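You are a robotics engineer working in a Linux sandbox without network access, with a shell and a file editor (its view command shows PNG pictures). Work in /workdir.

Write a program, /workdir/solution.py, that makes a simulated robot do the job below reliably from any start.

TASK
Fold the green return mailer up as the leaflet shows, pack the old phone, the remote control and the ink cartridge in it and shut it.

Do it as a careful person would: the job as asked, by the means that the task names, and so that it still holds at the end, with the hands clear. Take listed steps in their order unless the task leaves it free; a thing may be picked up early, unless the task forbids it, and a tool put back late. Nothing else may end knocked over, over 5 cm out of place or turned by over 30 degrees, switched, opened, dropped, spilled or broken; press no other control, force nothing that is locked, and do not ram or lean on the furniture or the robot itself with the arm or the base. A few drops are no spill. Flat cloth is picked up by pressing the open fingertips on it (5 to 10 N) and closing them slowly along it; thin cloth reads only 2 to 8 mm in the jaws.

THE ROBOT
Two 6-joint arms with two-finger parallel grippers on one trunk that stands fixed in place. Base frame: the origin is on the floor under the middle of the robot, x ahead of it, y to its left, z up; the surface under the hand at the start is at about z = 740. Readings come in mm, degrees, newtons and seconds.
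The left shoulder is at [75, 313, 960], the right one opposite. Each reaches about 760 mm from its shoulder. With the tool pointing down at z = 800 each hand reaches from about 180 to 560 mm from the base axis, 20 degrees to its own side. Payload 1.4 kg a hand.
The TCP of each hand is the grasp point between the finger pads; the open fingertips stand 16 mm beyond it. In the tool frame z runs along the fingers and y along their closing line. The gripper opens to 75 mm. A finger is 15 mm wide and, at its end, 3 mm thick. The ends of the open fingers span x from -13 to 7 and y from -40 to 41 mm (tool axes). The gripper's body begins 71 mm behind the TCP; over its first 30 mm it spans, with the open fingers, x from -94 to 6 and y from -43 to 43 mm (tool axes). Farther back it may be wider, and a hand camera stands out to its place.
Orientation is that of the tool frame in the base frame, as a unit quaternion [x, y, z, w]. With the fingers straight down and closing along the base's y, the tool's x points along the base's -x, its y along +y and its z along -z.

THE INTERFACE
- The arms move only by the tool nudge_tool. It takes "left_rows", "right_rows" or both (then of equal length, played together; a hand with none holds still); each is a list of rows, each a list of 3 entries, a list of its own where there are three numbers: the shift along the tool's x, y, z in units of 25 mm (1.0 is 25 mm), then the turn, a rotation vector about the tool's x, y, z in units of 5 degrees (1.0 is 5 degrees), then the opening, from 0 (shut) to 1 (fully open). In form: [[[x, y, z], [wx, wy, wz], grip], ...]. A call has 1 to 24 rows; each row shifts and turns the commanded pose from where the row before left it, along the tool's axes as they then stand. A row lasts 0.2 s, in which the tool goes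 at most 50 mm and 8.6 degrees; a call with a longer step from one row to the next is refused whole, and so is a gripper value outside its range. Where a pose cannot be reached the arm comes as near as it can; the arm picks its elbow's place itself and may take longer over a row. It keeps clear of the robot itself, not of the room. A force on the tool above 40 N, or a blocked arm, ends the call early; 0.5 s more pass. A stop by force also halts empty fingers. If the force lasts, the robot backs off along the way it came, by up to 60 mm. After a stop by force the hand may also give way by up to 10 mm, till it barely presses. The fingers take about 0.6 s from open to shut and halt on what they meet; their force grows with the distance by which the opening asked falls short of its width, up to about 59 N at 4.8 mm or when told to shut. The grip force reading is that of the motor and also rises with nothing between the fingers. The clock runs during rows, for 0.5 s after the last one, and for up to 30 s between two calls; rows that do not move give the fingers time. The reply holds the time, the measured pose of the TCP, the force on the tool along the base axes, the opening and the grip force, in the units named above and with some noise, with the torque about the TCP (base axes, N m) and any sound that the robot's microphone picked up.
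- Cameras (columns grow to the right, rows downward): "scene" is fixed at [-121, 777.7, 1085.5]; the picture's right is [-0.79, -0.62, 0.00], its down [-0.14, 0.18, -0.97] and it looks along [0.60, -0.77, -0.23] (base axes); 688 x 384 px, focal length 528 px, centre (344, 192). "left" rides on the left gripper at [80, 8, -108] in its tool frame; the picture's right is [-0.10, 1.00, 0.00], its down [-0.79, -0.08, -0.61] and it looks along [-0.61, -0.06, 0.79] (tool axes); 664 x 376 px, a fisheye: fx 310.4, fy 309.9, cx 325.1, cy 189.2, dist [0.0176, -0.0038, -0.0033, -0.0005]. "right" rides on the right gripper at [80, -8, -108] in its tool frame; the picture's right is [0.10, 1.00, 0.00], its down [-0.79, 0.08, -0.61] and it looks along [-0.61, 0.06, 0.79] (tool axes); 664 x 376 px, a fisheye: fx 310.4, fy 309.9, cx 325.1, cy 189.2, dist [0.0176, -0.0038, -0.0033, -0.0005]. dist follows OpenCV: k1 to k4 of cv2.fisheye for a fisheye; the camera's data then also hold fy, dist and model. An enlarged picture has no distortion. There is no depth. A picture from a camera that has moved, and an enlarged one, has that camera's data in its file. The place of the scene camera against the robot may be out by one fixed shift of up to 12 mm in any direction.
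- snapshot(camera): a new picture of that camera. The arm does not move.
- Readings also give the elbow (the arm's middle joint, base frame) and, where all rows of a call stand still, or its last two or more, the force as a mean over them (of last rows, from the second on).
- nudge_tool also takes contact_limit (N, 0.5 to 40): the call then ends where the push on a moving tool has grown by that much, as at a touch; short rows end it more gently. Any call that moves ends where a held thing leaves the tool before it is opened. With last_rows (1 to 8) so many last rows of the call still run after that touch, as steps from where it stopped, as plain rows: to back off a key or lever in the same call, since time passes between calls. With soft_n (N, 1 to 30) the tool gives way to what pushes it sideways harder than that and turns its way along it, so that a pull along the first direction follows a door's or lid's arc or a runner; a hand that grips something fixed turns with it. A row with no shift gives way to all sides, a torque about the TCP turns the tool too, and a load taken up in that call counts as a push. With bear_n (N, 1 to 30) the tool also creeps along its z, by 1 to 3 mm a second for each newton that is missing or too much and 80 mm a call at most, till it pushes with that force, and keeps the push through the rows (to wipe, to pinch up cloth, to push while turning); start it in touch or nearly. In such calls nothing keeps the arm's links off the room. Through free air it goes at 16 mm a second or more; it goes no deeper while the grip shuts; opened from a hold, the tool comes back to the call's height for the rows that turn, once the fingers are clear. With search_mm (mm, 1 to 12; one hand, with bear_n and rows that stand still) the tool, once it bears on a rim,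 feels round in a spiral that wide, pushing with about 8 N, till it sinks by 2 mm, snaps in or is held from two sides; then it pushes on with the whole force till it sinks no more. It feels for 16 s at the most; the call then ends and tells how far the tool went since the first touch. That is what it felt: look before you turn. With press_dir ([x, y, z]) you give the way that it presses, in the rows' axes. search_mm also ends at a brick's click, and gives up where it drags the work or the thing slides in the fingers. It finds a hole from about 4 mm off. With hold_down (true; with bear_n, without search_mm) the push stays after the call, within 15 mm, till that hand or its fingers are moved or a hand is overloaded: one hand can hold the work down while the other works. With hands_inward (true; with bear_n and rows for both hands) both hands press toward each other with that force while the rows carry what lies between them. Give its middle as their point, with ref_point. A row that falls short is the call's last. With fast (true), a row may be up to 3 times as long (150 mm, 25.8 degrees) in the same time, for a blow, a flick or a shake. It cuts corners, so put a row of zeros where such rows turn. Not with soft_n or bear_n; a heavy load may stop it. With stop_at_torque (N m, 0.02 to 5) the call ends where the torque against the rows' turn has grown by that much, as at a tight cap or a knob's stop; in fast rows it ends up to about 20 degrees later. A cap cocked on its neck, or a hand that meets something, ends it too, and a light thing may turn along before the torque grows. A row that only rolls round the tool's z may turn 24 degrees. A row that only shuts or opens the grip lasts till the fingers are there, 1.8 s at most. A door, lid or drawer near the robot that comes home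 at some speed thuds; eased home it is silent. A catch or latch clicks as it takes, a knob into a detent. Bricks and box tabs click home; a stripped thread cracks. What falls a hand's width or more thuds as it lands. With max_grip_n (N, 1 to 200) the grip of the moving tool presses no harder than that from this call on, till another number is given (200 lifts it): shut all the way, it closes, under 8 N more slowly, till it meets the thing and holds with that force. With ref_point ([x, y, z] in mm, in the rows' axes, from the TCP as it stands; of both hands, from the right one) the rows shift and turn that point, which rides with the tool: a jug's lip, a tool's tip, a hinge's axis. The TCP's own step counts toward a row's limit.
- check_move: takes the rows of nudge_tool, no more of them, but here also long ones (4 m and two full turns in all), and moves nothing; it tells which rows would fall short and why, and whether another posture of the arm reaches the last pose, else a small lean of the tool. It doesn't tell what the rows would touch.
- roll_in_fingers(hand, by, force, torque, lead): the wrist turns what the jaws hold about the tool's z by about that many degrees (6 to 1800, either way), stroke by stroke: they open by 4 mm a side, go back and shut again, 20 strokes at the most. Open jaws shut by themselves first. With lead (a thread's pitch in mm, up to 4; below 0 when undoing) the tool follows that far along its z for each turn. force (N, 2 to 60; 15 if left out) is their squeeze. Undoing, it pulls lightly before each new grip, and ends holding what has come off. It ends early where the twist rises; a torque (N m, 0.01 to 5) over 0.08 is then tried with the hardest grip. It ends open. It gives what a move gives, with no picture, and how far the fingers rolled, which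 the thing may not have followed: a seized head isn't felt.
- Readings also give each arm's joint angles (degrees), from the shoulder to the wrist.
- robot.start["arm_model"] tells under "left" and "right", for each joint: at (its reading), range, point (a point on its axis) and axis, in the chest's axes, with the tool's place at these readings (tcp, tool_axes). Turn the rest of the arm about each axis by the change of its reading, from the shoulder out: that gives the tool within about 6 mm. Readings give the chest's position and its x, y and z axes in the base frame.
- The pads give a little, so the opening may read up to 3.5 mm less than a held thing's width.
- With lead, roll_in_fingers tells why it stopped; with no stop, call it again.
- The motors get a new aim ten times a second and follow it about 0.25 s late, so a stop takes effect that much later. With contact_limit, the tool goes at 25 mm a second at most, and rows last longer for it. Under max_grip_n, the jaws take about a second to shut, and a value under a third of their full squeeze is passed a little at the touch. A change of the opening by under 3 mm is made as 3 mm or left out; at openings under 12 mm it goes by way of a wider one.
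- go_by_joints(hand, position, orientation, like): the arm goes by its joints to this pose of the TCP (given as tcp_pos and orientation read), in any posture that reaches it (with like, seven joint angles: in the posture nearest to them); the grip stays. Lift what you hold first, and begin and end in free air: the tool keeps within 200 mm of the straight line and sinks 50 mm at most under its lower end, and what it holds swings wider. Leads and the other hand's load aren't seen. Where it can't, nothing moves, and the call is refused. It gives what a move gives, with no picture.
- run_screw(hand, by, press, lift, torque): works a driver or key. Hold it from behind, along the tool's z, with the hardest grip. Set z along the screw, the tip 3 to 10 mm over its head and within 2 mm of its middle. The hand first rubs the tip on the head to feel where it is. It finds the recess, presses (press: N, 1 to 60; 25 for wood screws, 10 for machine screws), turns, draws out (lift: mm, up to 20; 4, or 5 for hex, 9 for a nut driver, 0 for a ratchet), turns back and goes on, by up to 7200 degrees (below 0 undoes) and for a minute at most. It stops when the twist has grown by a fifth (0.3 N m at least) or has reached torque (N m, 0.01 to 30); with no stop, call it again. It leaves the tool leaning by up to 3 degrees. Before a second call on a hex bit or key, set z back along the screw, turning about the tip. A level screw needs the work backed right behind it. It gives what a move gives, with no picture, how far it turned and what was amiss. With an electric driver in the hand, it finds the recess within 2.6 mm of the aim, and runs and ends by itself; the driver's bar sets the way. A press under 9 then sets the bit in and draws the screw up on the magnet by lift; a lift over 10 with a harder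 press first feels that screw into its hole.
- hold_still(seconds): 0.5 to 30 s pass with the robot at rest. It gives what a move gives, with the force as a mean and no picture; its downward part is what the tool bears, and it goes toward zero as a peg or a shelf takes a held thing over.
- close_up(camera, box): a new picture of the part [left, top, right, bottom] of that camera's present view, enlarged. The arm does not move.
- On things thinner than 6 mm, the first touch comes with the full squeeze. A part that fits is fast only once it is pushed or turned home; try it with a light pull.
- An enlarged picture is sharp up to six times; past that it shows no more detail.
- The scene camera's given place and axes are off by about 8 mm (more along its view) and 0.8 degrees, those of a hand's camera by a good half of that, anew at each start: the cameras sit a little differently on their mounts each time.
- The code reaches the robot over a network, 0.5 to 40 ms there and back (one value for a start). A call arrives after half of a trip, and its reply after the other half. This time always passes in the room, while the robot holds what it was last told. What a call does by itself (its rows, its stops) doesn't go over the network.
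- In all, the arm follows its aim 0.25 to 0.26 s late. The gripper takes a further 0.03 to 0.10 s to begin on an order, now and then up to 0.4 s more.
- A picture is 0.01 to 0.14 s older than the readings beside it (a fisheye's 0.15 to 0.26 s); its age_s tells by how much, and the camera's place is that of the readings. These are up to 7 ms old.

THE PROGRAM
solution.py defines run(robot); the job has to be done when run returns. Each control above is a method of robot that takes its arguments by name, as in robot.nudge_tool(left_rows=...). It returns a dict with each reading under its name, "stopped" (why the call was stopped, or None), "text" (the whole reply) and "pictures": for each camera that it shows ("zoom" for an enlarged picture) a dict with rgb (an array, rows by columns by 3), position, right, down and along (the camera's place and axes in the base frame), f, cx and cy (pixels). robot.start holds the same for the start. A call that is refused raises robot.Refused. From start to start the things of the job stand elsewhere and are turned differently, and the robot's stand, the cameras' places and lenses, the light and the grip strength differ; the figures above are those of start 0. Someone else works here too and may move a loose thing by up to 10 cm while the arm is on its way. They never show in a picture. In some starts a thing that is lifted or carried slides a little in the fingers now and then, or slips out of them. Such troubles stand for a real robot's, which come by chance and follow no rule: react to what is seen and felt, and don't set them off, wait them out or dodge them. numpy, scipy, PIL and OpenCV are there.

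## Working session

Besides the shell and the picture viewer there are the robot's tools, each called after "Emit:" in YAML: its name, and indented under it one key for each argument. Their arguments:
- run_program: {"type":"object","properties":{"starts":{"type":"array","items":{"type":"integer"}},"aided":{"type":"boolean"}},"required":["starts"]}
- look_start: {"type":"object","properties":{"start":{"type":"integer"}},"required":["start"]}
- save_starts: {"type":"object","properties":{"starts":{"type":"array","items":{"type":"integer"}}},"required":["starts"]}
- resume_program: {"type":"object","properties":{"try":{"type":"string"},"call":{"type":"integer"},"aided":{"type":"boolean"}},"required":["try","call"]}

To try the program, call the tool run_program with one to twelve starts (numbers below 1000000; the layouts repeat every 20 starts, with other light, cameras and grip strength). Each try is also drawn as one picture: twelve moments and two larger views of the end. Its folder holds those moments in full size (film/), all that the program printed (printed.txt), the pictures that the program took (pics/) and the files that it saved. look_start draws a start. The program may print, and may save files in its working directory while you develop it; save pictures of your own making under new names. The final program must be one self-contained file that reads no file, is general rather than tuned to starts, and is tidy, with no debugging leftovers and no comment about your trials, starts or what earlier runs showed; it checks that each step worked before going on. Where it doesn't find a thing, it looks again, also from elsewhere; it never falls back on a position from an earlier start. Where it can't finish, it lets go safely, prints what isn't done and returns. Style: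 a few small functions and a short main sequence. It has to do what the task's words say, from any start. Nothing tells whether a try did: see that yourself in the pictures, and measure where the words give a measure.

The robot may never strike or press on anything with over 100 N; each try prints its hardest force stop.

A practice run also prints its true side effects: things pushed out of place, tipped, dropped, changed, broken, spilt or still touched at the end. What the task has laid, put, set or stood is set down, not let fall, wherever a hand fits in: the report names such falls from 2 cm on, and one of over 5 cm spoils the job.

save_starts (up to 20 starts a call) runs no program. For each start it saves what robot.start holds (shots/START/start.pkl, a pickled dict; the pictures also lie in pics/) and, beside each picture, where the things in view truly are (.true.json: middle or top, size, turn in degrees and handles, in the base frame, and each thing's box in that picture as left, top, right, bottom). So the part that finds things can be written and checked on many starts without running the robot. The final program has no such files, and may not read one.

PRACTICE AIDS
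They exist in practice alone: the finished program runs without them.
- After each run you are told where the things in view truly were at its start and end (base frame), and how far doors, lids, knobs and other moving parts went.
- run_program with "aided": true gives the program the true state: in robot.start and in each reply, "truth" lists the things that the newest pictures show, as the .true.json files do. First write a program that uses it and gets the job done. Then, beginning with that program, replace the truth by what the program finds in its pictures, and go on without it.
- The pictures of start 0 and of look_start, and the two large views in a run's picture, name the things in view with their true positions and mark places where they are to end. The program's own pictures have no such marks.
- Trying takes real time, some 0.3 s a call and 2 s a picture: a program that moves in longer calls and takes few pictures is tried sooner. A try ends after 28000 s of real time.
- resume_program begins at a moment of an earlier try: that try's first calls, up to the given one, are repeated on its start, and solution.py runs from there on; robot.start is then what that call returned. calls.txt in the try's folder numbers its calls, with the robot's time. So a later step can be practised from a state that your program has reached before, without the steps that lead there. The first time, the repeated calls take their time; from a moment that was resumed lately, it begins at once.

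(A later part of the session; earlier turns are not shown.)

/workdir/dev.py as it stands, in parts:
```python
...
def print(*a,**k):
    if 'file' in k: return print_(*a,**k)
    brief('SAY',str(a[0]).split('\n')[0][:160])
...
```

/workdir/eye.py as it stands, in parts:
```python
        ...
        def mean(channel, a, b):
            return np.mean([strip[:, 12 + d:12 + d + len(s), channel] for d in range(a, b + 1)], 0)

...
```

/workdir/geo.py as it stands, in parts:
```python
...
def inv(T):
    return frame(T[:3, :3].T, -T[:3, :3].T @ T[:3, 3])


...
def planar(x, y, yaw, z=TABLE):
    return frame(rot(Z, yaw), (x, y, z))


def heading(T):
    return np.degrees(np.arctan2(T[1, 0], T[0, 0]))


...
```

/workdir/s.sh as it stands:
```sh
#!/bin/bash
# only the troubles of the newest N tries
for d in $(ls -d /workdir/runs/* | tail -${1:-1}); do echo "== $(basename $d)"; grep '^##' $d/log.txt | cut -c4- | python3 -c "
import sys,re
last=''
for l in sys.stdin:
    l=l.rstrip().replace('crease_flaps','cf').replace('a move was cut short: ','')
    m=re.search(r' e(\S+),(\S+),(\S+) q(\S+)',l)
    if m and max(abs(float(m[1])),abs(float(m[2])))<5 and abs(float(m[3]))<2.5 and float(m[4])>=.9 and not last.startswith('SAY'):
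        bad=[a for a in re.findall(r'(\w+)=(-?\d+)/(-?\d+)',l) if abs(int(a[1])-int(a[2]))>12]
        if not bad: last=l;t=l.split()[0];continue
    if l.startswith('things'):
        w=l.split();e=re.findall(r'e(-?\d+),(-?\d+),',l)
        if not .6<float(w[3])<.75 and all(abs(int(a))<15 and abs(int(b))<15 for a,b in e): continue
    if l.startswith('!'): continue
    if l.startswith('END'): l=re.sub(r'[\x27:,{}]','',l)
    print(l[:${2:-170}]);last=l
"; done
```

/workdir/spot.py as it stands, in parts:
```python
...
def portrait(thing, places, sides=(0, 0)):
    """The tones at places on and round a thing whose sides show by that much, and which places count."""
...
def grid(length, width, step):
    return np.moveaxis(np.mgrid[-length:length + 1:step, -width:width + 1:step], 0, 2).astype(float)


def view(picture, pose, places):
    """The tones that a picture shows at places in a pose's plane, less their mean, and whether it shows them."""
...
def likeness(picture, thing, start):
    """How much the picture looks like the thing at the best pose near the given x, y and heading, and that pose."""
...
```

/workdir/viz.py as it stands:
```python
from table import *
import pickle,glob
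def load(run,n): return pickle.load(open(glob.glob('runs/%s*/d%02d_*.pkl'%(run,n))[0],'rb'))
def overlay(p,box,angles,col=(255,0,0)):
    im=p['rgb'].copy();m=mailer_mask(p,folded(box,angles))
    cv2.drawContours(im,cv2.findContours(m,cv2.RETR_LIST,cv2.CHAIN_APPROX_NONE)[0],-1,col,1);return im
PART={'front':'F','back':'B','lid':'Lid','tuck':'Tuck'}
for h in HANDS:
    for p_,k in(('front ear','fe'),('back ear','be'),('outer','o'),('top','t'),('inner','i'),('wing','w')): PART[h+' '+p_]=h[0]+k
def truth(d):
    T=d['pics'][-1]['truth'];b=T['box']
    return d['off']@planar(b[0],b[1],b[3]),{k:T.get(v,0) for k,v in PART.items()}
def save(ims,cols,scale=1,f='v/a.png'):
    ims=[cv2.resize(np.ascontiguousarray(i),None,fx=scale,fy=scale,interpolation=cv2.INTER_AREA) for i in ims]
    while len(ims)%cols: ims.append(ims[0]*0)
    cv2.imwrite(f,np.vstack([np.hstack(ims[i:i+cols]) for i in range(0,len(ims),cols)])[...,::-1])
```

Emit:
run_program:
  starts: [87,99,92,96,82,78]
  aided: true

```text
start 87: the program ran to its end; ended at 1194 s after 1237 calls; force stops 0; side effects: none; picture: runs/079_start87/film.png
truly, at the start (base frame, mm): green return mailer middle [264.0, 58.0, 741.0], turned -95.0 degrees; old phone middle [537.0, -281.0, 748.0], turned 79.0 degrees; green return mailer inside top [268.0, 57.0, 743.0], turned -95.0 degrees; remote control middle [474.0, 246.0, 748.0], turned -80.0 degrees; ink cartridge middle [591.0, 260.0, 748.0], turned -15.0 degrees; green return mailer right outer wall middle [252.0, -77.0, 741.0], turned to -0.0 degrees (shut 90.0, open 0.0); green return mailer right wall top middle [248.0, -116.0, 741.0], turned to 0.0 degrees (shut 90.0, open 0.0); green return mailer right back ear middle [345.0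, -70.0, 741.0], turned to 0.0 degrees (shut 90.0, open 0.0); green return mailer right inner wall middle [245.0, -155.0, 741.0], turned to 0.0 degrees (shut 90.0, open 0.0); green return mailer right front ear middle [162.0, -54.0, 741.0], turned to -0.0 degrees (shut 90.0, open 0.0); green return mailer back wall middle [357.0, 49.0, 741.0], turned to -0.0 degrees (shut 90.0, open 0.0); bottle cap middle [528.0, 597.0, 734.0], turned -4.0 degrees; green return mailer front wall middle [172.0, 66.0, 741.0], turned to -0.0 degrees (shut 90.0, open 0.0); green return mailer right lid wing middle [437.0, -73.0, 741.0], turned to 0.0 degrees (shut 90.0, open 0.0); bottle cap middle [528.0, 472.0, 734.0], turned -94.0 degrees; green return mailer lid middle [448.0, 41.0, 741.0], turned to -0.0 degrees (shut 90.0, open 0.0)
truly, at the end (base frame, mm): green return mailer middle [365.0, 5.0, 741.0], turned -91.0 degrees; old phone middle [382.0, -6.0, 751.0], turned 178.0 degrees; green return mailer inside top [369.0, 5.0, 743.0], turned -91.0 degrees; remote control middle [474.0, 246.0, 748.0], turned -80.0 degrees; ink cartridge middle [591.0, 260.0, 748.0], turned -15.0 degrees; green return mailer right lid wing middle [423.0, -110.0, 869.0], turned to -0.4 degrees (shut 90.0, open 0.0); green return mailer left lid wing middle [425.0, 119.0, 869.0], turned to 0.6 degrees (shut 90.0, open 0.0); green return mailer right wall top middle [364.0, -90.0, 815.0], turned to 89.1 degrees (shut 90.0, open 0.0); green return mailer left wall top middle [366.0, 101.0, 815.0], turned to 88.7 degrees (shut 90.0, open 0.0); green return mailer right front ear middle [332.0, -89.0, 777.0], turned to 89.5 degrees (shut 90.0, open 0.0); green return mailer left front ear middle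 [334.0, 101.0, 777.0], turned to 89.5 degrees (shut 90.0, open 0.0); green return mailer right outer wall middle [364.0, -93.0, 778.0], turned to 89.6 degrees (shut 90.0, open 0.0); green return mailer left outer wall middle [366.0, 104.0, 778.0], turned to 89.6 degrees (shut 90.0, open 0.0); green return mailer right inner wall middle [364.0, -86.0, 779.0], turned to 90.3 degrees (shut 90.0, open 0.0); green return mailer left inner wall middle [366.0, 97.0, 779.0], turned to 90.7 degrees (shut 90.0, open 0.0); green return mailer tuck flap middle [426.0, 5.0, 957.0], turned to -0.8 degrees (shut 90.0, open 0.0)
truly, parts that move: green return mailer right outer wall turns from 90 (shut) to 0 (open) degrees: -0 at the start, -0.1 to 90.4 on the way, 89.6 at the end; green return mailer right wall top turns from 90 (shut) to 0 (open) degrees: 0 at the start, -0.6 to 90.2 on the way, 89.1 at the end; green return mailer right back ear turns from 90 (shut) to 0 (open) degrees: 0 at the start, -0.1 to 153 on the way, 89.5 at the end; green return mailer right inner wall turns from 90 (shut) to 0 (open) degrees: 0 at the start, 0 to 139.3 on the way, 90.3 at the end; green return mailer right front ear turns from 90 (shut) to 0 (open) degrees: -0 at the start, -10.6 to 150.3 on the way, 89.5 at the end; green return mailer back wall turns from 90 (shut) to 0 (open) degrees: -0 at the start, -0.1 to 90.5 on the way, 89.2 at the end; green return mailer front wall turns from 90 (shut) to 0 (open) degrees: -0 at the start, -0 to 140.3 on the way, 89.1 at the end; green return mailer right lid wing turns from 90 (shut) to 0 (open) degrees: 0 at the start, -0.4 to 8.2 on the way, -0.4 at the end

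start 99: the program ran to its end; ended at 1435 s after 1517 calls; force stops 0; side effects: none; picture: runs/079_start99/film.png
truly, at the start (base frame, mm): green return mailer middle [309.0, 106.0, 741.0], turned -114.0 degrees; old phone middle [610.0, -220.0, 748.0], turned 175.0 degrees; green return mailer inside top [312.0, 105.0, 743.0], turned -114.0 degrees; remote control middle [559.0, 303.0, 748.0], turned -148.0 degrees; ink cartridge middle [720.0, 293.0, 748.0], turned 167.0 degrees; green return mailer right outer wall middle [253.0, -17.0, 741.0], turned to -0.0 degrees (shut 90.0, open 0.0); green return mailer right wall top middle [237.0, -53.0, 741.0], turned to 0.0 degrees (shut 90.0, open 0.0); green return mailer right inner wall middle [221.0, -89.0, 741.0], turned to 0.0 degrees (shut 90.0, open 0.0); green return mailer right back ear middle [343.0, -41.0, 741.0], turned to 0.0 degrees (shut 90.0, open 0.0); green return mailer left front ear middle [274.0, 254.0, 741.0], turned to -0.0 degrees (shut 90.0, open 0.0); green return mailer right front ear middle [176.0, 34.0, 741.0], turned to -0.0 degrees (shut 90.0, open 0.0); green return mailer left wall top middle [380.0, 266.0, 741.0], turned to 0.0 degrees (shut 90.0, open 0.0); green return mailer left outer wall middle [364.0, 230.0, 741.0], turned to -0.0 degrees (shut 90.0, open 0.0); green return mailer left inner wall middle [396.0, 302.0, 741.0], turned to 0.0 degrees (shut 90.0, open 0.0); green return mailer back wall middle [394.0, 68.0, 741.0], turned to -0.0 degrees (shut 90.0, open 0.0); green return mailer right lid wing middle [430.0, -73.0, 741.0], turned to 0.0 degrees (shut 90.0, open 0.0)
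truly, at the end (base frame, mm): green return mailer left wall top middle [351.0, 55.0, 815.0], turned to 89.1 degrees (shut 90.0, open 0.0); green return mailer right wall top middle [363.0, -135.0, 815.0], turned to 88.0 degrees (shut 90.0, open 0.0); green return mailer left outer wall middle [351.0, 58.0, 778.0], turned to 89.6 degrees (shut 90.0, open 0.0); green return mailer right outer wall middle [363.0, -138.0, 778.0], turned to 89.6 degrees (shut 90.0, open 0.0); green return mailer left lid wing middle [353.0, 46.0, 785.0], turned to 92.5 degrees (shut 90.0, open 0.0); green return mailer left inner wall middle [351.0, 51.0, 779.0], turned to 90.3 degrees (shut 90.0, open 0.0); green return mailer right inner wall middle [363.0, -131.0, 779.0], turned to 91.4 degrees (shut 90.0, open 0.0); green return mailer lid middle [357.0, -40.0, 812.0], turned to 91.4 degrees (shut 90.0, open 0.0); green return mailer front wall middle [300.0, -44.0, 778.0], turned to 89.3 degrees (shut 90.0, open 0.0)
truly, parts that move: green return mailer right outer wall turns from 90 (shut) to 0 (open) degrees: -0 at the start, -0.1 to 90.4 on the way, 89.6 at the end; green return mailer right wall top turns from 90 (shut) to 0 (open) degrees: 0 at the start, -0.5 to 90.4 on the way, 88 at the end; green return mailer right inner wall turns from 90 (shut) to 0 (open) degrees: 0 at the start, 0 to 136.2 on the way, 91.4 at the end; green return mailer right back ear turns from 90 (shut) to 0 (open) degrees: 0 at the start, -0.1 to 152.1 on the way, 89.5 at the end; green return mailer left front ear turns from 90 (shut) to 0 (open) degrees: -0 at the start, -7.9 to 150.4 on the way, 89.5 at the end; green return mailer right front ear turns from 90 (shut) to 0 (open) degrees: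 -0 at the start, -7.9 to 149.6 on the way, 89.5 at the end; green return mailer left wall top turns from 90 (shut) to 0 (open) degrees: 0 at the start, -0.5 to 91.2 on the way, 89.1 at the end; green return mailer left outer wall turns from 90 (shut) to 0 (open) degrees: -0 at the start, -0.1 to 90.4 on the way, 89.6 at the end

start 92: the program ran to its end; ended at 186 s after 375 calls; force stops 0; side effects: none; picture: runs/079_start92/film.png
truly, at the start (base frame, mm): green return mailer middle [249.0, 7.0, 741.0], turned -91.0 degrees; old phone middle [491.0, -282.0, 748.0], turned 36.0 degrees; green return mailer inside top [253.0, 7.0, 743.0], turned -91.0 degrees; remote control middle [571.0, 182.0, 748.0], turned -111.0 degrees; ink cartridge middle [495.0, 278.0, 748.0], turned 58.0 degrees; green return mailer right back ear middle [338.0, -114.0, 741.0], turned to 0.0 degrees (shut 90.0, open 0.0); green return mailer left back ear middle [342.0, 126.0, 741.0], turned to 0.0 degrees (shut 90.0, open 0.0); green return mailer back wall middle [342.0, 6.0, 741.0], turned to -0.0 degrees (shut 90.0, open 0.0); green return mailer left inner wall middle [252.0, 221.0, 741.0], turned to 0.0 degrees (shut 90.0, open 0.0); green return mailer left wall top middle [252.0, 182.0, 741.0], turned to 0.0 degrees (shut 90.0, open 0.0); green return mailer right outer wall middle [246.0, -128.0, 741.0], turned to -0.0 degrees (shut 90.0, open 0.0); green return mailer left outer wall middle [251.0, 142.0, 741.0], turned to -0.0 degrees (shut 90.0, open 0.0); green return mailer right lid wing middle [430.0, -110.0, 741.0], turned to 0.0 degrees (shut 90.0, open 0.0); green return mailer right wall top middle [245.0, -167.0, 741.0], turned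 to 0.0 degrees (shut 90.0, open 0.0); green return mailer left lid wing middle [434.0, 118.0, 741.0], turned to 0.0 degrees (shut 90.0, open 0.0); green return mailer lid middle [433.0, 4.0, 741.0], turned to -0.0 degrees (shut 90.0, open 0.0)
truly, at the end (base frame, mm): green return mailer middle [327.0, -26.0, 742.0], turned -90.0 degrees; old phone middle [491.0, -282.0, 748.0], turned 36.0 degrees; green return mailer inside top [331.0, -26.0, 743.0], turned -90.0 degrees; remote control middle [571.0, 182.0, 748.0], turned -111.0 degrees; ink cartridge middle [495.0, 278.0, 748.0], turned 58.0 degrees; green return mailer right inner wall middle [325.0, -240.0, 742.0], turned to -0.0 degrees (shut 90.0, open 0.0); green return mailer left inner wall middle [329.0, 188.0, 742.0], turned to -0.0 degrees (shut 90.0, open 0.0); green return mailer right wall top middle [326.0, -201.0, 742.0], turned to 0.3 degrees (shut 90.0, open 0.0); green return mailer left wall top middle [328.0, 149.0, 742.0], turned to 0.3 degrees (shut 90.0, open 0.0); green return mailer right outer wall middle [326.0, -161.0, 742.0], turned to 0.1 degrees (shut 90.0, open 0.0); green return mailer left outer wall middle [328.0, 109.0, 742.0], turned to 0.0 degrees (shut 90.0, open 0.0); green return mailer right front ear middle [235.0, -145.0, 742.0], turned to 0.1 degrees (shut 90.0, open 0.0); green return mailer left front ear middle [236.0, 95.0, 742.0], turned to 0.0 degrees (shut 90.0, open 0.0); green return mailer right back ear middle [418.0, -147.0, 742.0], turned to 0.0 degrees (shut 90.0, open 0.0); green return mailer left back ear middle [420.0, 94.0, 742.0], turned to 0.0 degrees (shut 90.0, open 0.0); green return mailer right lid wing middle [510.0, -141.0, 742.0], turned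 to 0.0 degrees (shut 90.0, open 0.0)
truly, parts that move: green return mailer right back ear turns from 90 (shut) to 0 (open) degrees: 0 at the start, 0 to 0 on the way, 0 at the end; green return mailer left back ear turns from 90 (shut) to 0 (open) degrees: 0 at the start, 0 to 0 on the way, 0 at the end; green return mailer back wall turns from 90 (shut) to 0 (open) degrees: -0 at the start, -0 to -0 on the way, -0 at the end; green return mailer left inner wall turns from 90 (shut) to 0 (open) degrees: 0 at the start, 0 to 0 on the way, -0 at the end; green return mailer left wall top turns from 90 (shut) to 0 (open) degrees: 0 at the start, 0 to 0.3 on the way, 0.3 at the end; green return mailer right outer wall turns from 90 (shut) to 0 (open) degrees: -0 at the start, -0 to 0.1 on the way, 0.1 at the end; green return mailer left outer wall turns from 90 (shut) to 0 (open) degrees: -0 at the start, -0 to 0.1 on the way, 0 at the end; green return mailer right lid wing turns from 90 (shut) to 0 (open) degrees: 0 at the start, 0 to 0 on the way, 0 at the end

start 96: the program ran to its end; ended at 1283 s after 1350 calls; force stops 0; side effects: none; picture: runs/079_start96/film.png
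truly, at the start (base frame, mm): green return mailer middle [374.0, -157.0, 741.0], turned -74.0 degrees; old phone middle [514.0, -398.0, 748.0], turned 128.0 degrees; green return mailer inside top [378.0, -155.0, 743.0], turned -74.0 degrees; remote control middle [582.0, 76.0, 748.0], turned 66.0 degrees; ink cartridge middle [478.0, 102.0, 748.0], turned -3.0 degrees; green return mailer right front ear middle [318.0, -297.0, 741.0], turned to -0.0 degrees (shut 90.0, open 0.0); green return mailer right outer wall middle [411.0, -287.0, 741.0], turned to -0.0 degrees (shut 90.0, open 0.0); green return mailer right wall top middle [421.0, -325.0, 741.0], turned to 0.0 degrees (shut 90.0, open 0.0); green return mailer right inner wall middle [432.0, -363.0, 741.0], turned to 0.0 degrees (shut 90.0, open 0.0); green return mailer front wall middle [285.0, -181.0, 741.0], turned to -0.0 degrees (shut 90.0, open 0.0); green return mailer right back ear middle [495.0, -248.0, 741.0], turned to 0.0 degrees (shut 90.0, open 0.0); green return mailer back wall middle [464.0, -132.0, 741.0], turned to -0.0 degrees (shut 90.0, open 0.0); green return mailer right lid wing middle [582.0, -217.0, 741.0], turned to 0.0 degrees (shut 90.0, open 0.0); green return mailer left front ear middle [254.0, -65.0, 741.0], turned to -0.0 degrees (shut 90.0, open 0.0); green return mailer left outer wall middle [338.0, -27.0, 741.0], turned to -0.0 degrees (shut 90.0, open 0.0); green return mailer lid middle [552.0, -107.0, 741.0], turned to -0.0 degrees (shut 90.0, open 0.0)
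truly, at the end (base frame, mm): green return mailer middle [347.0, -92.0, 741.0], turned -91.0 degrees; old phone middle [363.0, -103.0, 751.0], turned 179.0 degrees; green return mailer inside top [351.0, -92.0, 743.0], turned -91.0 degrees; remote control middle [584.0, 80.0, 748.0], turned 62.0 degrees; ink cartridge middle [366.0, -92.0, 767.0], turned -1.0 degrees; green return mailer left lid wing middle [408.0, 20.0, 869.0], turned to 0.4 degrees (shut 90.0, open 0.0); green return mailer right lid wing middle [403.0, -208.0, 869.0], turned to -0.6 degrees (shut 90.0, open 0.0); green return mailer left wall top middle [350.0, 3.0, 815.0], turned to 89.0 degrees (shut 90.0, open 0.0); green return mailer right wall top middle [345.0, -188.0, 815.0], turned to 89.3 degrees (shut 90.0, open 0.0); green return mailer left outer wall middle [350.0, 6.0, 778.0], turned to 89.6 degrees (shut 90.0, open 0.0); green return mailer right outer wall middle [345.0, -191.0, 778.0], turned to 89.6 degrees (shut 90.0, open 0.0); green return mailer left front ear middle [318.0, 3.0, 777.0], turned to 89.5 degrees (shut 90.0, open 0.0); green return mailer right front ear middle [314.0, -187.0, 777.0], turned to 89.5 degrees (shut 90.0, open 0.0); green return mailer left inner wall middle [349.0, -1.0, 779.0], turned to 90.4 degrees (shut 90.0, open 0.0); green return mailer right inner wall middle [345.0, -184.0, 779.0], turned to 90.1 degrees (shut 90.0, open 0.0); green return mailer tuck flap middle [407.0, -94.0, 957.0], turned to 0.0 degrees (shut 90.0, open 0.0)
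truly, parts that move: green return mailer right front ear turns from 90 (shut) to 0 (open) degrees: -0 at the start, -7.1 to 150.1 on the way, 89.5 at the end; green return mailer right outer wall turns from 90 (shut) to 0 (open) degrees: -0 at the start, -0.2 to 90.4 on the way, 89.6 at the end; green return mailer right wall top turns from 90 (shut) to 0 (open) degrees: 0 at the start, -0.6 to 91 on the way, 89.3 at the end; green return mailer right inner wall turns from 90 (shut) to 0 (open) degrees: 0 at the start, -0.1 to 135.9 on the way, 90.1 at the end; green return mailer front wall turns from 90 (shut) to 0 (open) degrees: -0 at the start, -0 to 138.6 on the way, 89.9 at the end; green return mailer right back ear turns from 90 (shut) to 0 (open) degrees: 0 at the start, -0.1 to 153.5 on the way, 89.5 at the end; green return mailer back wall turns from 90 (shut) to 0 (open) degrees: -0 at the start, -0.1 to 91.1 on the way, 89.4 at the end; green return mailer right lid wing turns from 90 (shut) to 0 (open) degrees: 0 at the start, -0.7 to 5 on the way, -0.6 at the end

start 82: the program ran to its end; ended at 1409 s after 1467 calls; force stops 0; side effects: none; picture: runs/079_start82/film.png
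truly, at the start (base frame, mm): green return mailer middle [355.0, -13.0, 741.0], turned -114.0 degrees; old phone middle [601.0, -368.0, 748.0], turned -53.0 degrees; green return mailer inside top [359.0, -15.0, 743.0], turned -114.0 degrees; remote control middle [576.0, 179.0, 748.0], turned -107.0 degrees; ink cartridge middle [332.0, 256.0, 748.0], turned 120.0 degrees; green return mailer right outer wall middle [301.0, -137.0, 741.0], turned to -0.0 degrees (shut 90.0, open 0.0); green return mailer left front ear middle [320.0, 133.0, 741.0], turned to -0.0 degrees (shut 90.0, open 0.0); green return mailer right wall top middle [285.0, -174.0, 741.0], turned to 0.0 degrees (shut 90.0, open 0.0); green return mailer right back ear middle [391.0, -160.0, 741.0], turned to 0.0 degrees (shut 90.0, open 0.0); green return mailer left outer wall middle [409.0, 110.0, 741.0], turned to -0.0 degrees (shut 90.0, open 0.0); green return mailer front wall middle [270.0, 24.0, 741.0], turned to -0.0 degrees (shut 90.0, open 0.0); green return mailer right front ear middle [223.0, -87.0, 741.0], turned to -0.0 degrees (shut 90.0, open 0.0); green return mailer right inner wall middle [269.0, -209.0, 741.0], turned to 0.0 degrees (shut 90.0, open 0.0); green return mailer left wall top middle [425.0, 147.0, 741.0], turned to 0.0 degrees (shut 90.0, open 0.0); green return mailer back wall middle [440.0, -51.0, 741.0], turned to -0.0 degrees (shut 90.0, open 0.0); green return mailer left inner wall middle [441.0, 183.0, 741.0], turned to 0.0 degrees (shut 90.0, open 0.0)
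truly, at the end (base frame, mm): green return mailer left wall top middle [353.0, 61.0, 815.0], turned to 87.2 degrees (shut 90.0, open 0.0); green return mailer right wall top middle [371.0, -129.0, 815.0], turned to 88.5 degrees (shut 90.0, open 0.0); green return mailer left outer wall middle [353.0, 64.0, 778.0], turned to 89.6 degrees (shut 90.0, open 0.0); green return mailer right outer wall middle [372.0, -132.0, 778.0], turned to 89.6 degrees (shut 90.0, open 0.0); green return mailer left inner wall middle [353.0, 57.0, 779.0], turned to 92.3 degrees (shut 90.0, open 0.0); green return mailer right inner wall middle [371.0, -125.0, 779.0], turned to 90.9 degrees (shut 90.0, open 0.0); green return mailer lid middle [362.0, -34.0, 812.0], turned to 91.4 degrees (shut 90.0, open 0.0); green return mailer front wall middle [305.0, -39.0, 778.0], turned to 89.3 degrees (shut 90.0, open 0.0); bottle cap middle [528.0, 472.0, 734.0], turned -94.0 degrees
truly, parts that move: green return mailer right outer wall turns from 90 (shut) to 0 (open) degrees: -0 at the start, -0.1 to 90.4 on the way, 89.6 at the end; green return mailer left front ear turns from 90 (shut) to 0 (open) degrees: -0 at the start, -9.7 to 150.1 on the way, 89.5 at the end; green return mailer right wall top turns from 90 (shut) to 0 (open) degrees: 0 at the start, -0.5 to 91.6 on the way, 88.5 at the end; green return mailer right back ear turns from 90 (shut) to 0 (open) degrees: 0 at the start, 0 to 152.7 on the way, 89.5 at the end; green return mailer left outer wall turns from 90 (shut) to 0 (open) degrees: -0 at the start, -0.1 to 90.4 on the way, 89.6 at the end; green return mailer front wall turns from 90 (shut) to 0 (open) degrees: -0 at the start, -0 to 139.8 on the way, 89.3 at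 the end; green return mailer right front ear turns from 90 (shut) to 0 (open) degrees: -0 at the start, -9.7 to 149.9 on the way, 89.5 at the end; green return mailer right inner wall turns from 90 (shut) to 0 (open) degrees: 0 at the start, -0.1 to 137.1 on the way, 90.9 at the end

start 78: the program ran to its end; ended at 1412 s after 1544 calls; force stops 0; side effects: none; picture: runs/079_start78/film.png
truly, at the start (base frame, mm): green return mailer middle [267.0, 46.0, 741.0], turned -107.0 degrees; old phone middle [564.0, -188.0, 748.0], turned 130.0 degrees; green return mailer inside top [271.0, 45.0, 743.0], turned -107.0 degrees; remote control middle [485.0, 232.0, 748.0], turned 145.0 degrees; ink cartridge middle [597.0, 147.0, 748.0], turned -93.0 degrees; green return mailer right outer wall middle [228.0, -83.0, 741.0], turned to -0.0 degrees (shut 90.0, open 0.0); green return mailer left inner wall middle [328.0, 251.0, 741.0], turned to 0.0 degrees (shut 90.0, open 0.0); green return mailer left wall top middle [317.0, 214.0, 741.0], turned to 0.0 degrees (shut 90.0, open 0.0); green return mailer right back ear middle [320.0, -95.0, 741.0], turned to 0.0 degrees (shut 90.0, open 0.0); green return mailer right wall top middle [217.0, -121.0, 741.0], turned to 0.0 degrees (shut 90.0, open 0.0); green return mailer left outer wall middle [305.0, 176.0, 741.0], turned to -0.0 degrees (shut 90.0, open 0.0); green return mailer right inner wall middle [206.0, -159.0, 741.0], turned to 0.0 degrees (shut 90.0, open 0.0); green return mailer left back ear middle [389.0, 135.0, 741.0], turned to 0.0 degrees (shut 90.0, open 0.0); green return mailer right front ear middle [145.0, -43.0, 741.0], turned to -0.0 degrees (shut 90.0, open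 0.0); green return mailer back wall middle [356.0, 20.0, 741.0], turned to -0.0 degrees (shut 90.0, open 0.0); green return mailer left front ear middle [213.0, 188.0, 741.0], turned to -0.0 degrees (shut 90.0, open 0.0)
truly, at the end (base frame, mm): green return mailer middle [398.0, 23.0, 741.0], turned -95.0 degrees; old phone middle [564.0, -188.0, 748.0], turned 130.0 degrees; green return mailer inside top [402.0, 23.0, 743.0], turned -95.0 degrees; remote control middle [485.0, 232.0, 748.0], turned 145.0 degrees; ink cartridge middle [607.0, 151.0, 748.0], turned -88.0 degrees; green return mailer right wall top middle [384.0, -121.0, 802.0], turned to 43.0 degrees (shut 90.0, open 0.0); green return mailer right lid wing middle [432.0, -74.0, 872.0], turned to 77.2 degrees (shut 90.0, open 0.0); green return mailer right inner wall middle [387.0, -86.0, 814.0], turned to 72.3 degrees (shut 90.0, open 0.0); green return mailer left lid wing middle [477.0, 130.0, 868.0], turned to 0.2 degrees (shut 90.0, open 0.0); green return mailer left wall top middle [407.0, 118.0, 815.0], turned to 86.3 degrees (shut 90.0, open 0.0); green return mailer right outer wall middle [386.0, -98.0, 770.0], turned to 50.9 degrees (shut 90.0, open 0.0); green return mailer right front ear middle [356.0, -69.0, 778.0], turned to 88.8 degrees (shut 90.0, open 0.0); green return mailer left front ear middle [374.0, 121.0, 778.0], turned to 89.5 degrees (shut 90.0, open 0.0); green return mailer left outer wall middle [407.0, 121.0, 778.0], turned to 89.6 degrees (shut 90.0, open 0.0); green return mailer right back ear middle [422.0, -77.0, 778.0], turned to 85.6 degrees (shut 90.0, open 0.0); green return mailer left inner wall middle [406.0, 114.0, 779.0], turned to 93.2 degrees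 (shut 90.0, open 0.0)
truly, parts that move: green return mailer right outer wall turns from 90 (shut) to 0 (open) degrees: -0 at the start, -0.2 to 90.4 on the way, 50.9 at the end; green return mailer left inner wall turns from 90 (shut) to 0 (open) degrees: 0 at the start, 0 to 134.5 on the way, 93.2 at the end; green return mailer left wall top turns from 90 (shut) to 0 (open) degrees: 0 at the start, -0.6 to 90.4 on the way, 86.3 at the end; green return mailer right back ear turns from 90 (shut) to 0 (open) degrees: 0 at the start, 0 to 152.3 on the way, 85.6 at the end; green return mailer right wall top turns from 90 (shut) to 0 (open) degrees: 0 at the start, -0.7 to 78 on the way, 43 at the end; green return mailer left outer wall turns from 90 (shut) to 0 (open) degrees: -0 at the start, -0.1 to 90.3 on the way, 89.6 at the end; green return mailer right inner wall turns from 90 (shut) to 0 (open) degrees: 0 at the start, 0 to 137.1 on the way, 72.3 at the end; green return mailer left back ear turns from 90 (shut) to 0 (open) degrees: 0 at the start, 0 to 154.2 on the way, 89.5 at the end
```

```bash
cd /workdir && ./s.sh 6
```

```text
== 079_start78
survey n8 [263 47 -17] off [-3.9  0.8  0.3] max 1.9 rms 0.77 tips 0.8
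plan [348.   0.] edge 384
survey n16 [338 1 -2] off [-6.1  0.5  0.1] max 4.2 rms 1.31 tips 2.1
503 cf [337 0 -3] e1.5,2.0,-0.5 q0.96 lo=35/27 li=12/26
SAY rolling the right side: the tabs did not click
842 build_side<build_tray [375 8 -2] e1.4,0.7,-0.6 q0.90 ro=52/66 ri=72/76 rt=33/40
842 roll_and_latch<build_side [375 8 -2] e1.4,0.7,-0.6 q0.90 ro=52/66 ri=70/76 rt=33/40
SAY rolling the right side: the tabs did not click
986 build_side<build_tray [375 8 -2] e-6.6,-6.3,-2.6 q0.79 ro=50/63 ri=74/75 B=91/86 rt=36/41
SAY building the right side: the mailer is not to be seen as it should be
1001 build_tray [385 15 -2] e3.4,0.7,-2.6 q0.91 B=92/86 ro=54/51 rt=36/40
1021 roll_and_latch<build_side [385 15 -2] e7.4,2.7,0.4 q0.84 B=92/86 ro=54/51 ri=73/75 rt=36/40
SAY rolling the right side: the mailer is not to be seen as it should be
1027 build_side<build_tray [379 15 -4] e1.4,2.7,-1.6 q0.89 ro=52/51 ri=73/75 B=92/86 rt=36/40
1027 roll_and_latch<build_side [379 12 -4] e1.4,-0.3,-1.6 q0.89 ro=53/51 ri=72/75 B=92/86 rt=30/40
SAY rolling the right side: the tabs did not click
1175 build_side<build_tray [379 12 -4] e-10.6,-6.3,-4.6 q0.83 ro=50/66 ri=74/72 B=92/86 rt=36/43
SAY building the right side: the mailer is not to be seen as it should be
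1189 build_tray [394 21 -4] e4.4,2.2,-4.1 q0.89 B=92/86 ro=53/51 rt=34/43
1203 roll_and_latch<build_side [385 22 -6] e1.9,2.2,-1.1 q0.88 ro=52/51 ri=73/72 B=92/86 rt=35/43
SAY rolling the right side: the tabs did not click
1348 build_side<build_tray [385 22 -6] e-9.0,-2.8,-3.1 q0.85 ro=50/71 ri=74/72 B=92/86 rt=36/43
SAY building the right side: the mailer is not to be seen as it should be
1362 build_tray [397 25 -5] e3.0,0.7,-2.1 q0.90 B=92/86 ro=52/52 rt=35/43
1382 roll_and_latch<build_side [397 25 -5] e6.0,1.7,-0.1 q0.87 B=92/86 ro=52/52 ri=74/72 rt=35/43
SAY rolling the right side: the mailer is not to be seen as it should be
1395 build_side<build_tray [397 25 -5] e6.0,1.7,-0.1 q0.85 B=92/86 ro=52/52 ri=74/72 rt=35/43
SAY building the right side: the mailer is not to be seen as it should be
1410 build_tray [395 24 -8] e3.0,0.7,-3.1 q0.91 B=92/86 ro=55/51 rt=35/43
FAILED building the right side [('build_tray', 1218), ('attempt', 791), ('check', 23)]
== 079_start82
survey n8 [350 -19 -24] off [-4.9 -6.3 -0.4] max 3.7 rms 0.89 tips 1.0
plan [348. -32.] edge 332
survey n16 [344 -31 -1] off [-8.  -6.  -0.2] max 5.5 rms 1.39 tips 1.7
things 1 phon 0.72 [314 -277] e2,-0,1
things 1 cont 0.66
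SAY packing the remote control: the remote control is not where it was seen
1019 pack [377 -29 2] e2.7,-0.5,-0.3 q0.91
things 1 cont 0.66
SAY packing the remote control: the remote control is not where it was seen
1043 pack [377 -28 2] e2.7,0.5,-0.3 q0.90
things 1 cont 0.66
SAY packing the remote control: the remote control is not where it was seen
1068 pack [376 -31 2] e2.2,-2.5,-0.3 q0.90
things 1 cont 0.67 [569 172] e0,-0,-1
things 1 cont 0.74 [246 179] e-2,-2,0
things 1 cont 0.69 [248 180] e0,-1,-3
1142 pack [376 -29 2] e2.2,-0.5,-0.3 q0.89
1354 place_tray<close [366 -41 0] e2.1,0.0,0.2 q0.92 Tuck=60/65 rw=86/92 lw=77/93
1404 close [355 -42 6] e1.1,-1.5,0.2 q0.91 Lid=90/91 Tuck=88/88 rw=86/92 lw=77/92
1407 close [354 -40 6] e0.1,-0.5,-0.3 q0.91 lw=77/92 rw=86/92 Tuck=88/88
END ro 90 lfe 90 rt 88 rbe 90 lo 90 F 89 rfe 90 ri 91 lt 87 B 91 li 92 rw 92 lbe 90 Lid 91 lw 92 Tuck 88
== 079_start87
survey n8 [272 62 -4] off [7.8 3.7 0.5] max 1.9 rms 0.81 tips 0.7
plan [348.   0.] edge 340
survey n15 [346 0 1] off [7.3 5.4 0.6] max 5.1 rms 1.47 tips 1.4
SAY packing the remote control: the remote control is not where it was seen
925 pack [374 12 0] e2.0,1.0,0.9 q0.93
SAY packing the remote control: the remote control is not where it was seen
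952 pack [374 11 0] e2.0,0.5,0.9 q0.93
SAY packing the remote control: the remote control is not where it was seen
979 pack [374 11 0] e2.0,0.5,0.9 q0.93
SAY packing the remote control: the remote control is not where it was seen
1005 pack [374 10 0] e2.0,-1.0,0.9 q0.93
SAY packing the remote control: the remote control is not where it was seen
1032 pack [374 11 0] e2.0,0.5,0.9 q0.93
SAY packing the remote control: the remote control is not where it was seen
1059 pack [374 11 0] e2.0,0.5,0.9 q0.93
SAY packing the remote control: the remote control is not where it was seen
1085 pack [374 11 0] e2.0,0.5,0.9 q0.93
SAY packing the remote control: the remote control is not where it was seen
1112 pack [374 11 0] e2.0,0.5,0.9 q0.93
SAY packing the remote control: the remote control is not where it was seen
1138 pack [374 11 0] e2.0,0.5,0.9 q0.93
SAY packing the remote control: the remote control is not where it was seen
1165 pack [374 11 0] e2.0,0.5,0.9 q0.93
SAY packing the remote control: the remote control is not where it was seen
1192 pack [374 11 0] e2.0,0.5,0.9 q0.93
FAILED packing the remote control and the ink cartridge [('pack', 1463)]
== 079_start92
survey n8 [250 10 0] off [1.  2.7 0.6] max 4.4 rms 0.75 tips 0.9
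plan [332. -24.] edge 336
survey n15 [326 -23 0] off [1.2 2.6 1.1] max 4.6 rms 1.26 tips 2.1
SAY folding the front wall: [('right', '3', "row 3: the arm would meet the robot's body; short by 5.0 mm and 0.0 degrees; no clear posture rea
129 cf [327 -22 0] e0.5,1.0,-0.0 q0.98 F=-0/0
SAY folding the front wall: ["row 3 (row 3: the arm would meet the robot's body; short by 4.0 mm and 0.0 degrees)"]
143 cf [326 -21 0] e0.0,2.0,-0.0 q0.98 F=-0/0
SAY folding the front wall: [('right', '3', "row 3: the arm would meet the robot's body; short by 5.0 mm and 0.0 degrees; no clear posture rea
157 cf [326 -22 0] e0.0,1.5,-0.0 q0.98 F=-0/0
SAY folding the front wall: ["row 3 (row 3: the arm would meet the robot's body; short by 3.0 mm and 0.0 degrees)"]
184 cf [329 -19 1] e1.0,4.5,-0.5 q0.97 F=4/0
FAILED folding the front wall [('cf', 1096), ('attempt', 791), ('check', 23)]
== 079_start96
survey n8 [380 -146 17] off [ 5.9 10.6  1.5] max 2.9 rms 0.95 tips 0.8
plan [340. -64.] edge 248
survey n15 [338 -65 0] off [-0.3  9.6  1.3] max 5.5 rms 1.56 tips 1.3
636 roll_and_latch<build_side [361 -52 0] e1.0,6.6,0.7 q0.94 ro=24/24 ri=28/32
things 2 phon 0.69 [527 -387] e6,-3,-0
things 1 cont 0.65
SAY packing the remote control: the remote control is not where it was seen
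1060 pack [348 -86 0] e0.9,-4.0,0.2 q0.93
things 1 cont 0.66
SAY packing the remote control: the remote control is not where it was seen
1084 pack [349 -85 0] e1.9,-2.5,0.2 q0.94
things 1 cont 0.65
SAY packing the remote control: the remote control is not where it was seen
1108 pack [348 -85 1] e1.4,-2.5,0.7 q0.93
things 1 cont 0.65
SAY packing the remote control: the remote control is not where it was seen
1132 pack [349 -84 1] e1.9,-1.5,0.7 q0.93
things 1 cont 0.65
SAY packing the remote control: the remote control is not where it was seen
1157 pack [348 -86 0] e1.4,-3.5,0.2 q0.93
things 1 cont 0.65
SAY packing the remote control: the remote control is not where it was seen
1182 pack [348 -87 0] e0.4,-4.5,0.2 q0.93
things 1 cont 0.64
SAY packing the remote control: the remote control is not where it was seen
1206 pack [348 -85 0] e1.4,-3.0,0.2 q0.93
things 1 cont 0.65
SAY packing the remote control: the remote control is not where it was seen
1231 pack [348 -85 1] e1.4,-2.5,0.7 q0.93
things 1 cont 0.66
SAY packing the remote control: the remote control is not where it was seen
1256 pack [349 -85 1] e1.9,-2.5,0.7 q0.93
things 1 cont 0.65
SAY packing the remote control: the remote control is not where it was seen
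1280 pack [348 -85 1] e0.9,-2.5,0.7 q0.93
FAILED packing the remote control [('pack', 1463)]
== 079_start99
survey n8 [306 108 -24] off [-2.8  2.2  0.3] max 2.0 rms 0.86 tips 0.9
plan [348.   0.] edge 388
survey n15 [343 1 -1] off [-2.7  2.   0.3] max 5.3 rms 1.25 tips 1.5
687 build_side<build_tray [369 -2 2] e2.2,0.4,-0.3 q0.93 ro=91/90 ri=93/89 lo=36/23
SAY rolling the left side: the tabs did not click
843 build_side<build_tray [373 -6 2] e0.7,-3.6,1.2 q0.93 lo=52/56 li=74/77
things 2 cont 0.67
things 2 cart 0.83 [732 300] e16,3,-11
things 2 cont 0.68 [557 310] e2,4,1
things 1 cont 0.70 [555 313] e0,7,1
things 1 cont 0.73 [313 236] e-1,0,1
END ro 90 rt 88 ri 91 rbe 90 lfe 90 rfe 90 lt 89 lo 90 li 90 B 91 rw 90 F 89 lbe 90 lw 92 Lid 91 Tuck 88
```

```bash
cd /workdir && cat > t7.py <<'E'
from spot import *
import pickle,glob
ims=[];M=np.linalg.inv(np.float32([[0.33, 1, 0], [0.33, -1, -1.5], [0.33, 0, 1.5]]));full=[]
for run in ('079_start87','079_start96','079_start82','079_start99'):
  for f in sorted(glob.glob('runs/%s/d*_things.pkl'%run)):
    d=pickle.load(open(f,'rb'));p=d['pics'][0];t=p['truth']['cont']
    if len(d['pics'])>1 and '99' not in run: continue
    T=d['off']@planar(t[0],t[1],t[3]);s,x=likeness(p,'remote control',(*T[:2,3],heading(T)));print(f,s,x)
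    G=grid(70,40,1);eye=inv(p['into']@planar(*x))[:3,3];m=portrait('remote control',G,16*eye[:2]/eye[2])[0]
    ims+=[(np.exp((view(p,planar(*x,756),G)[0]+m.mean((0,1)))@M)-6).clip(0,255).astype(np.uint8),(np.exp(m@M)-6).clip(0,255).astype(np.uint8)];full.append(p['rgb']);break
from viz import save
a=np.hstack([cv2.resize(i,None,fx=1.5,fy=1.5) for i in ims]);b=np.hstack([cv2.resize(i,(a.shape[1]//3,180)) for i in full[:3]])
save([np.vstack([a[:,:b.shape[1]],b])],1)
E
python t7.py
```

```text
runs/079_start87/d19_things.pkl 0.5562366 [478.70769458 256.78174982  11.58383891]
runs/079_start96/d21_things.pkl 0.6476314 [582.98743627  97.32287361 154.33664004]
runs/079_start82/d21_things.pkl 0.65840894 [568.5235267  172.42871517 -18.15457438]
runs/079_start99/d20_things.pkl 0.67291254 [556.79046009 310.0665238  -56.71183335]
```

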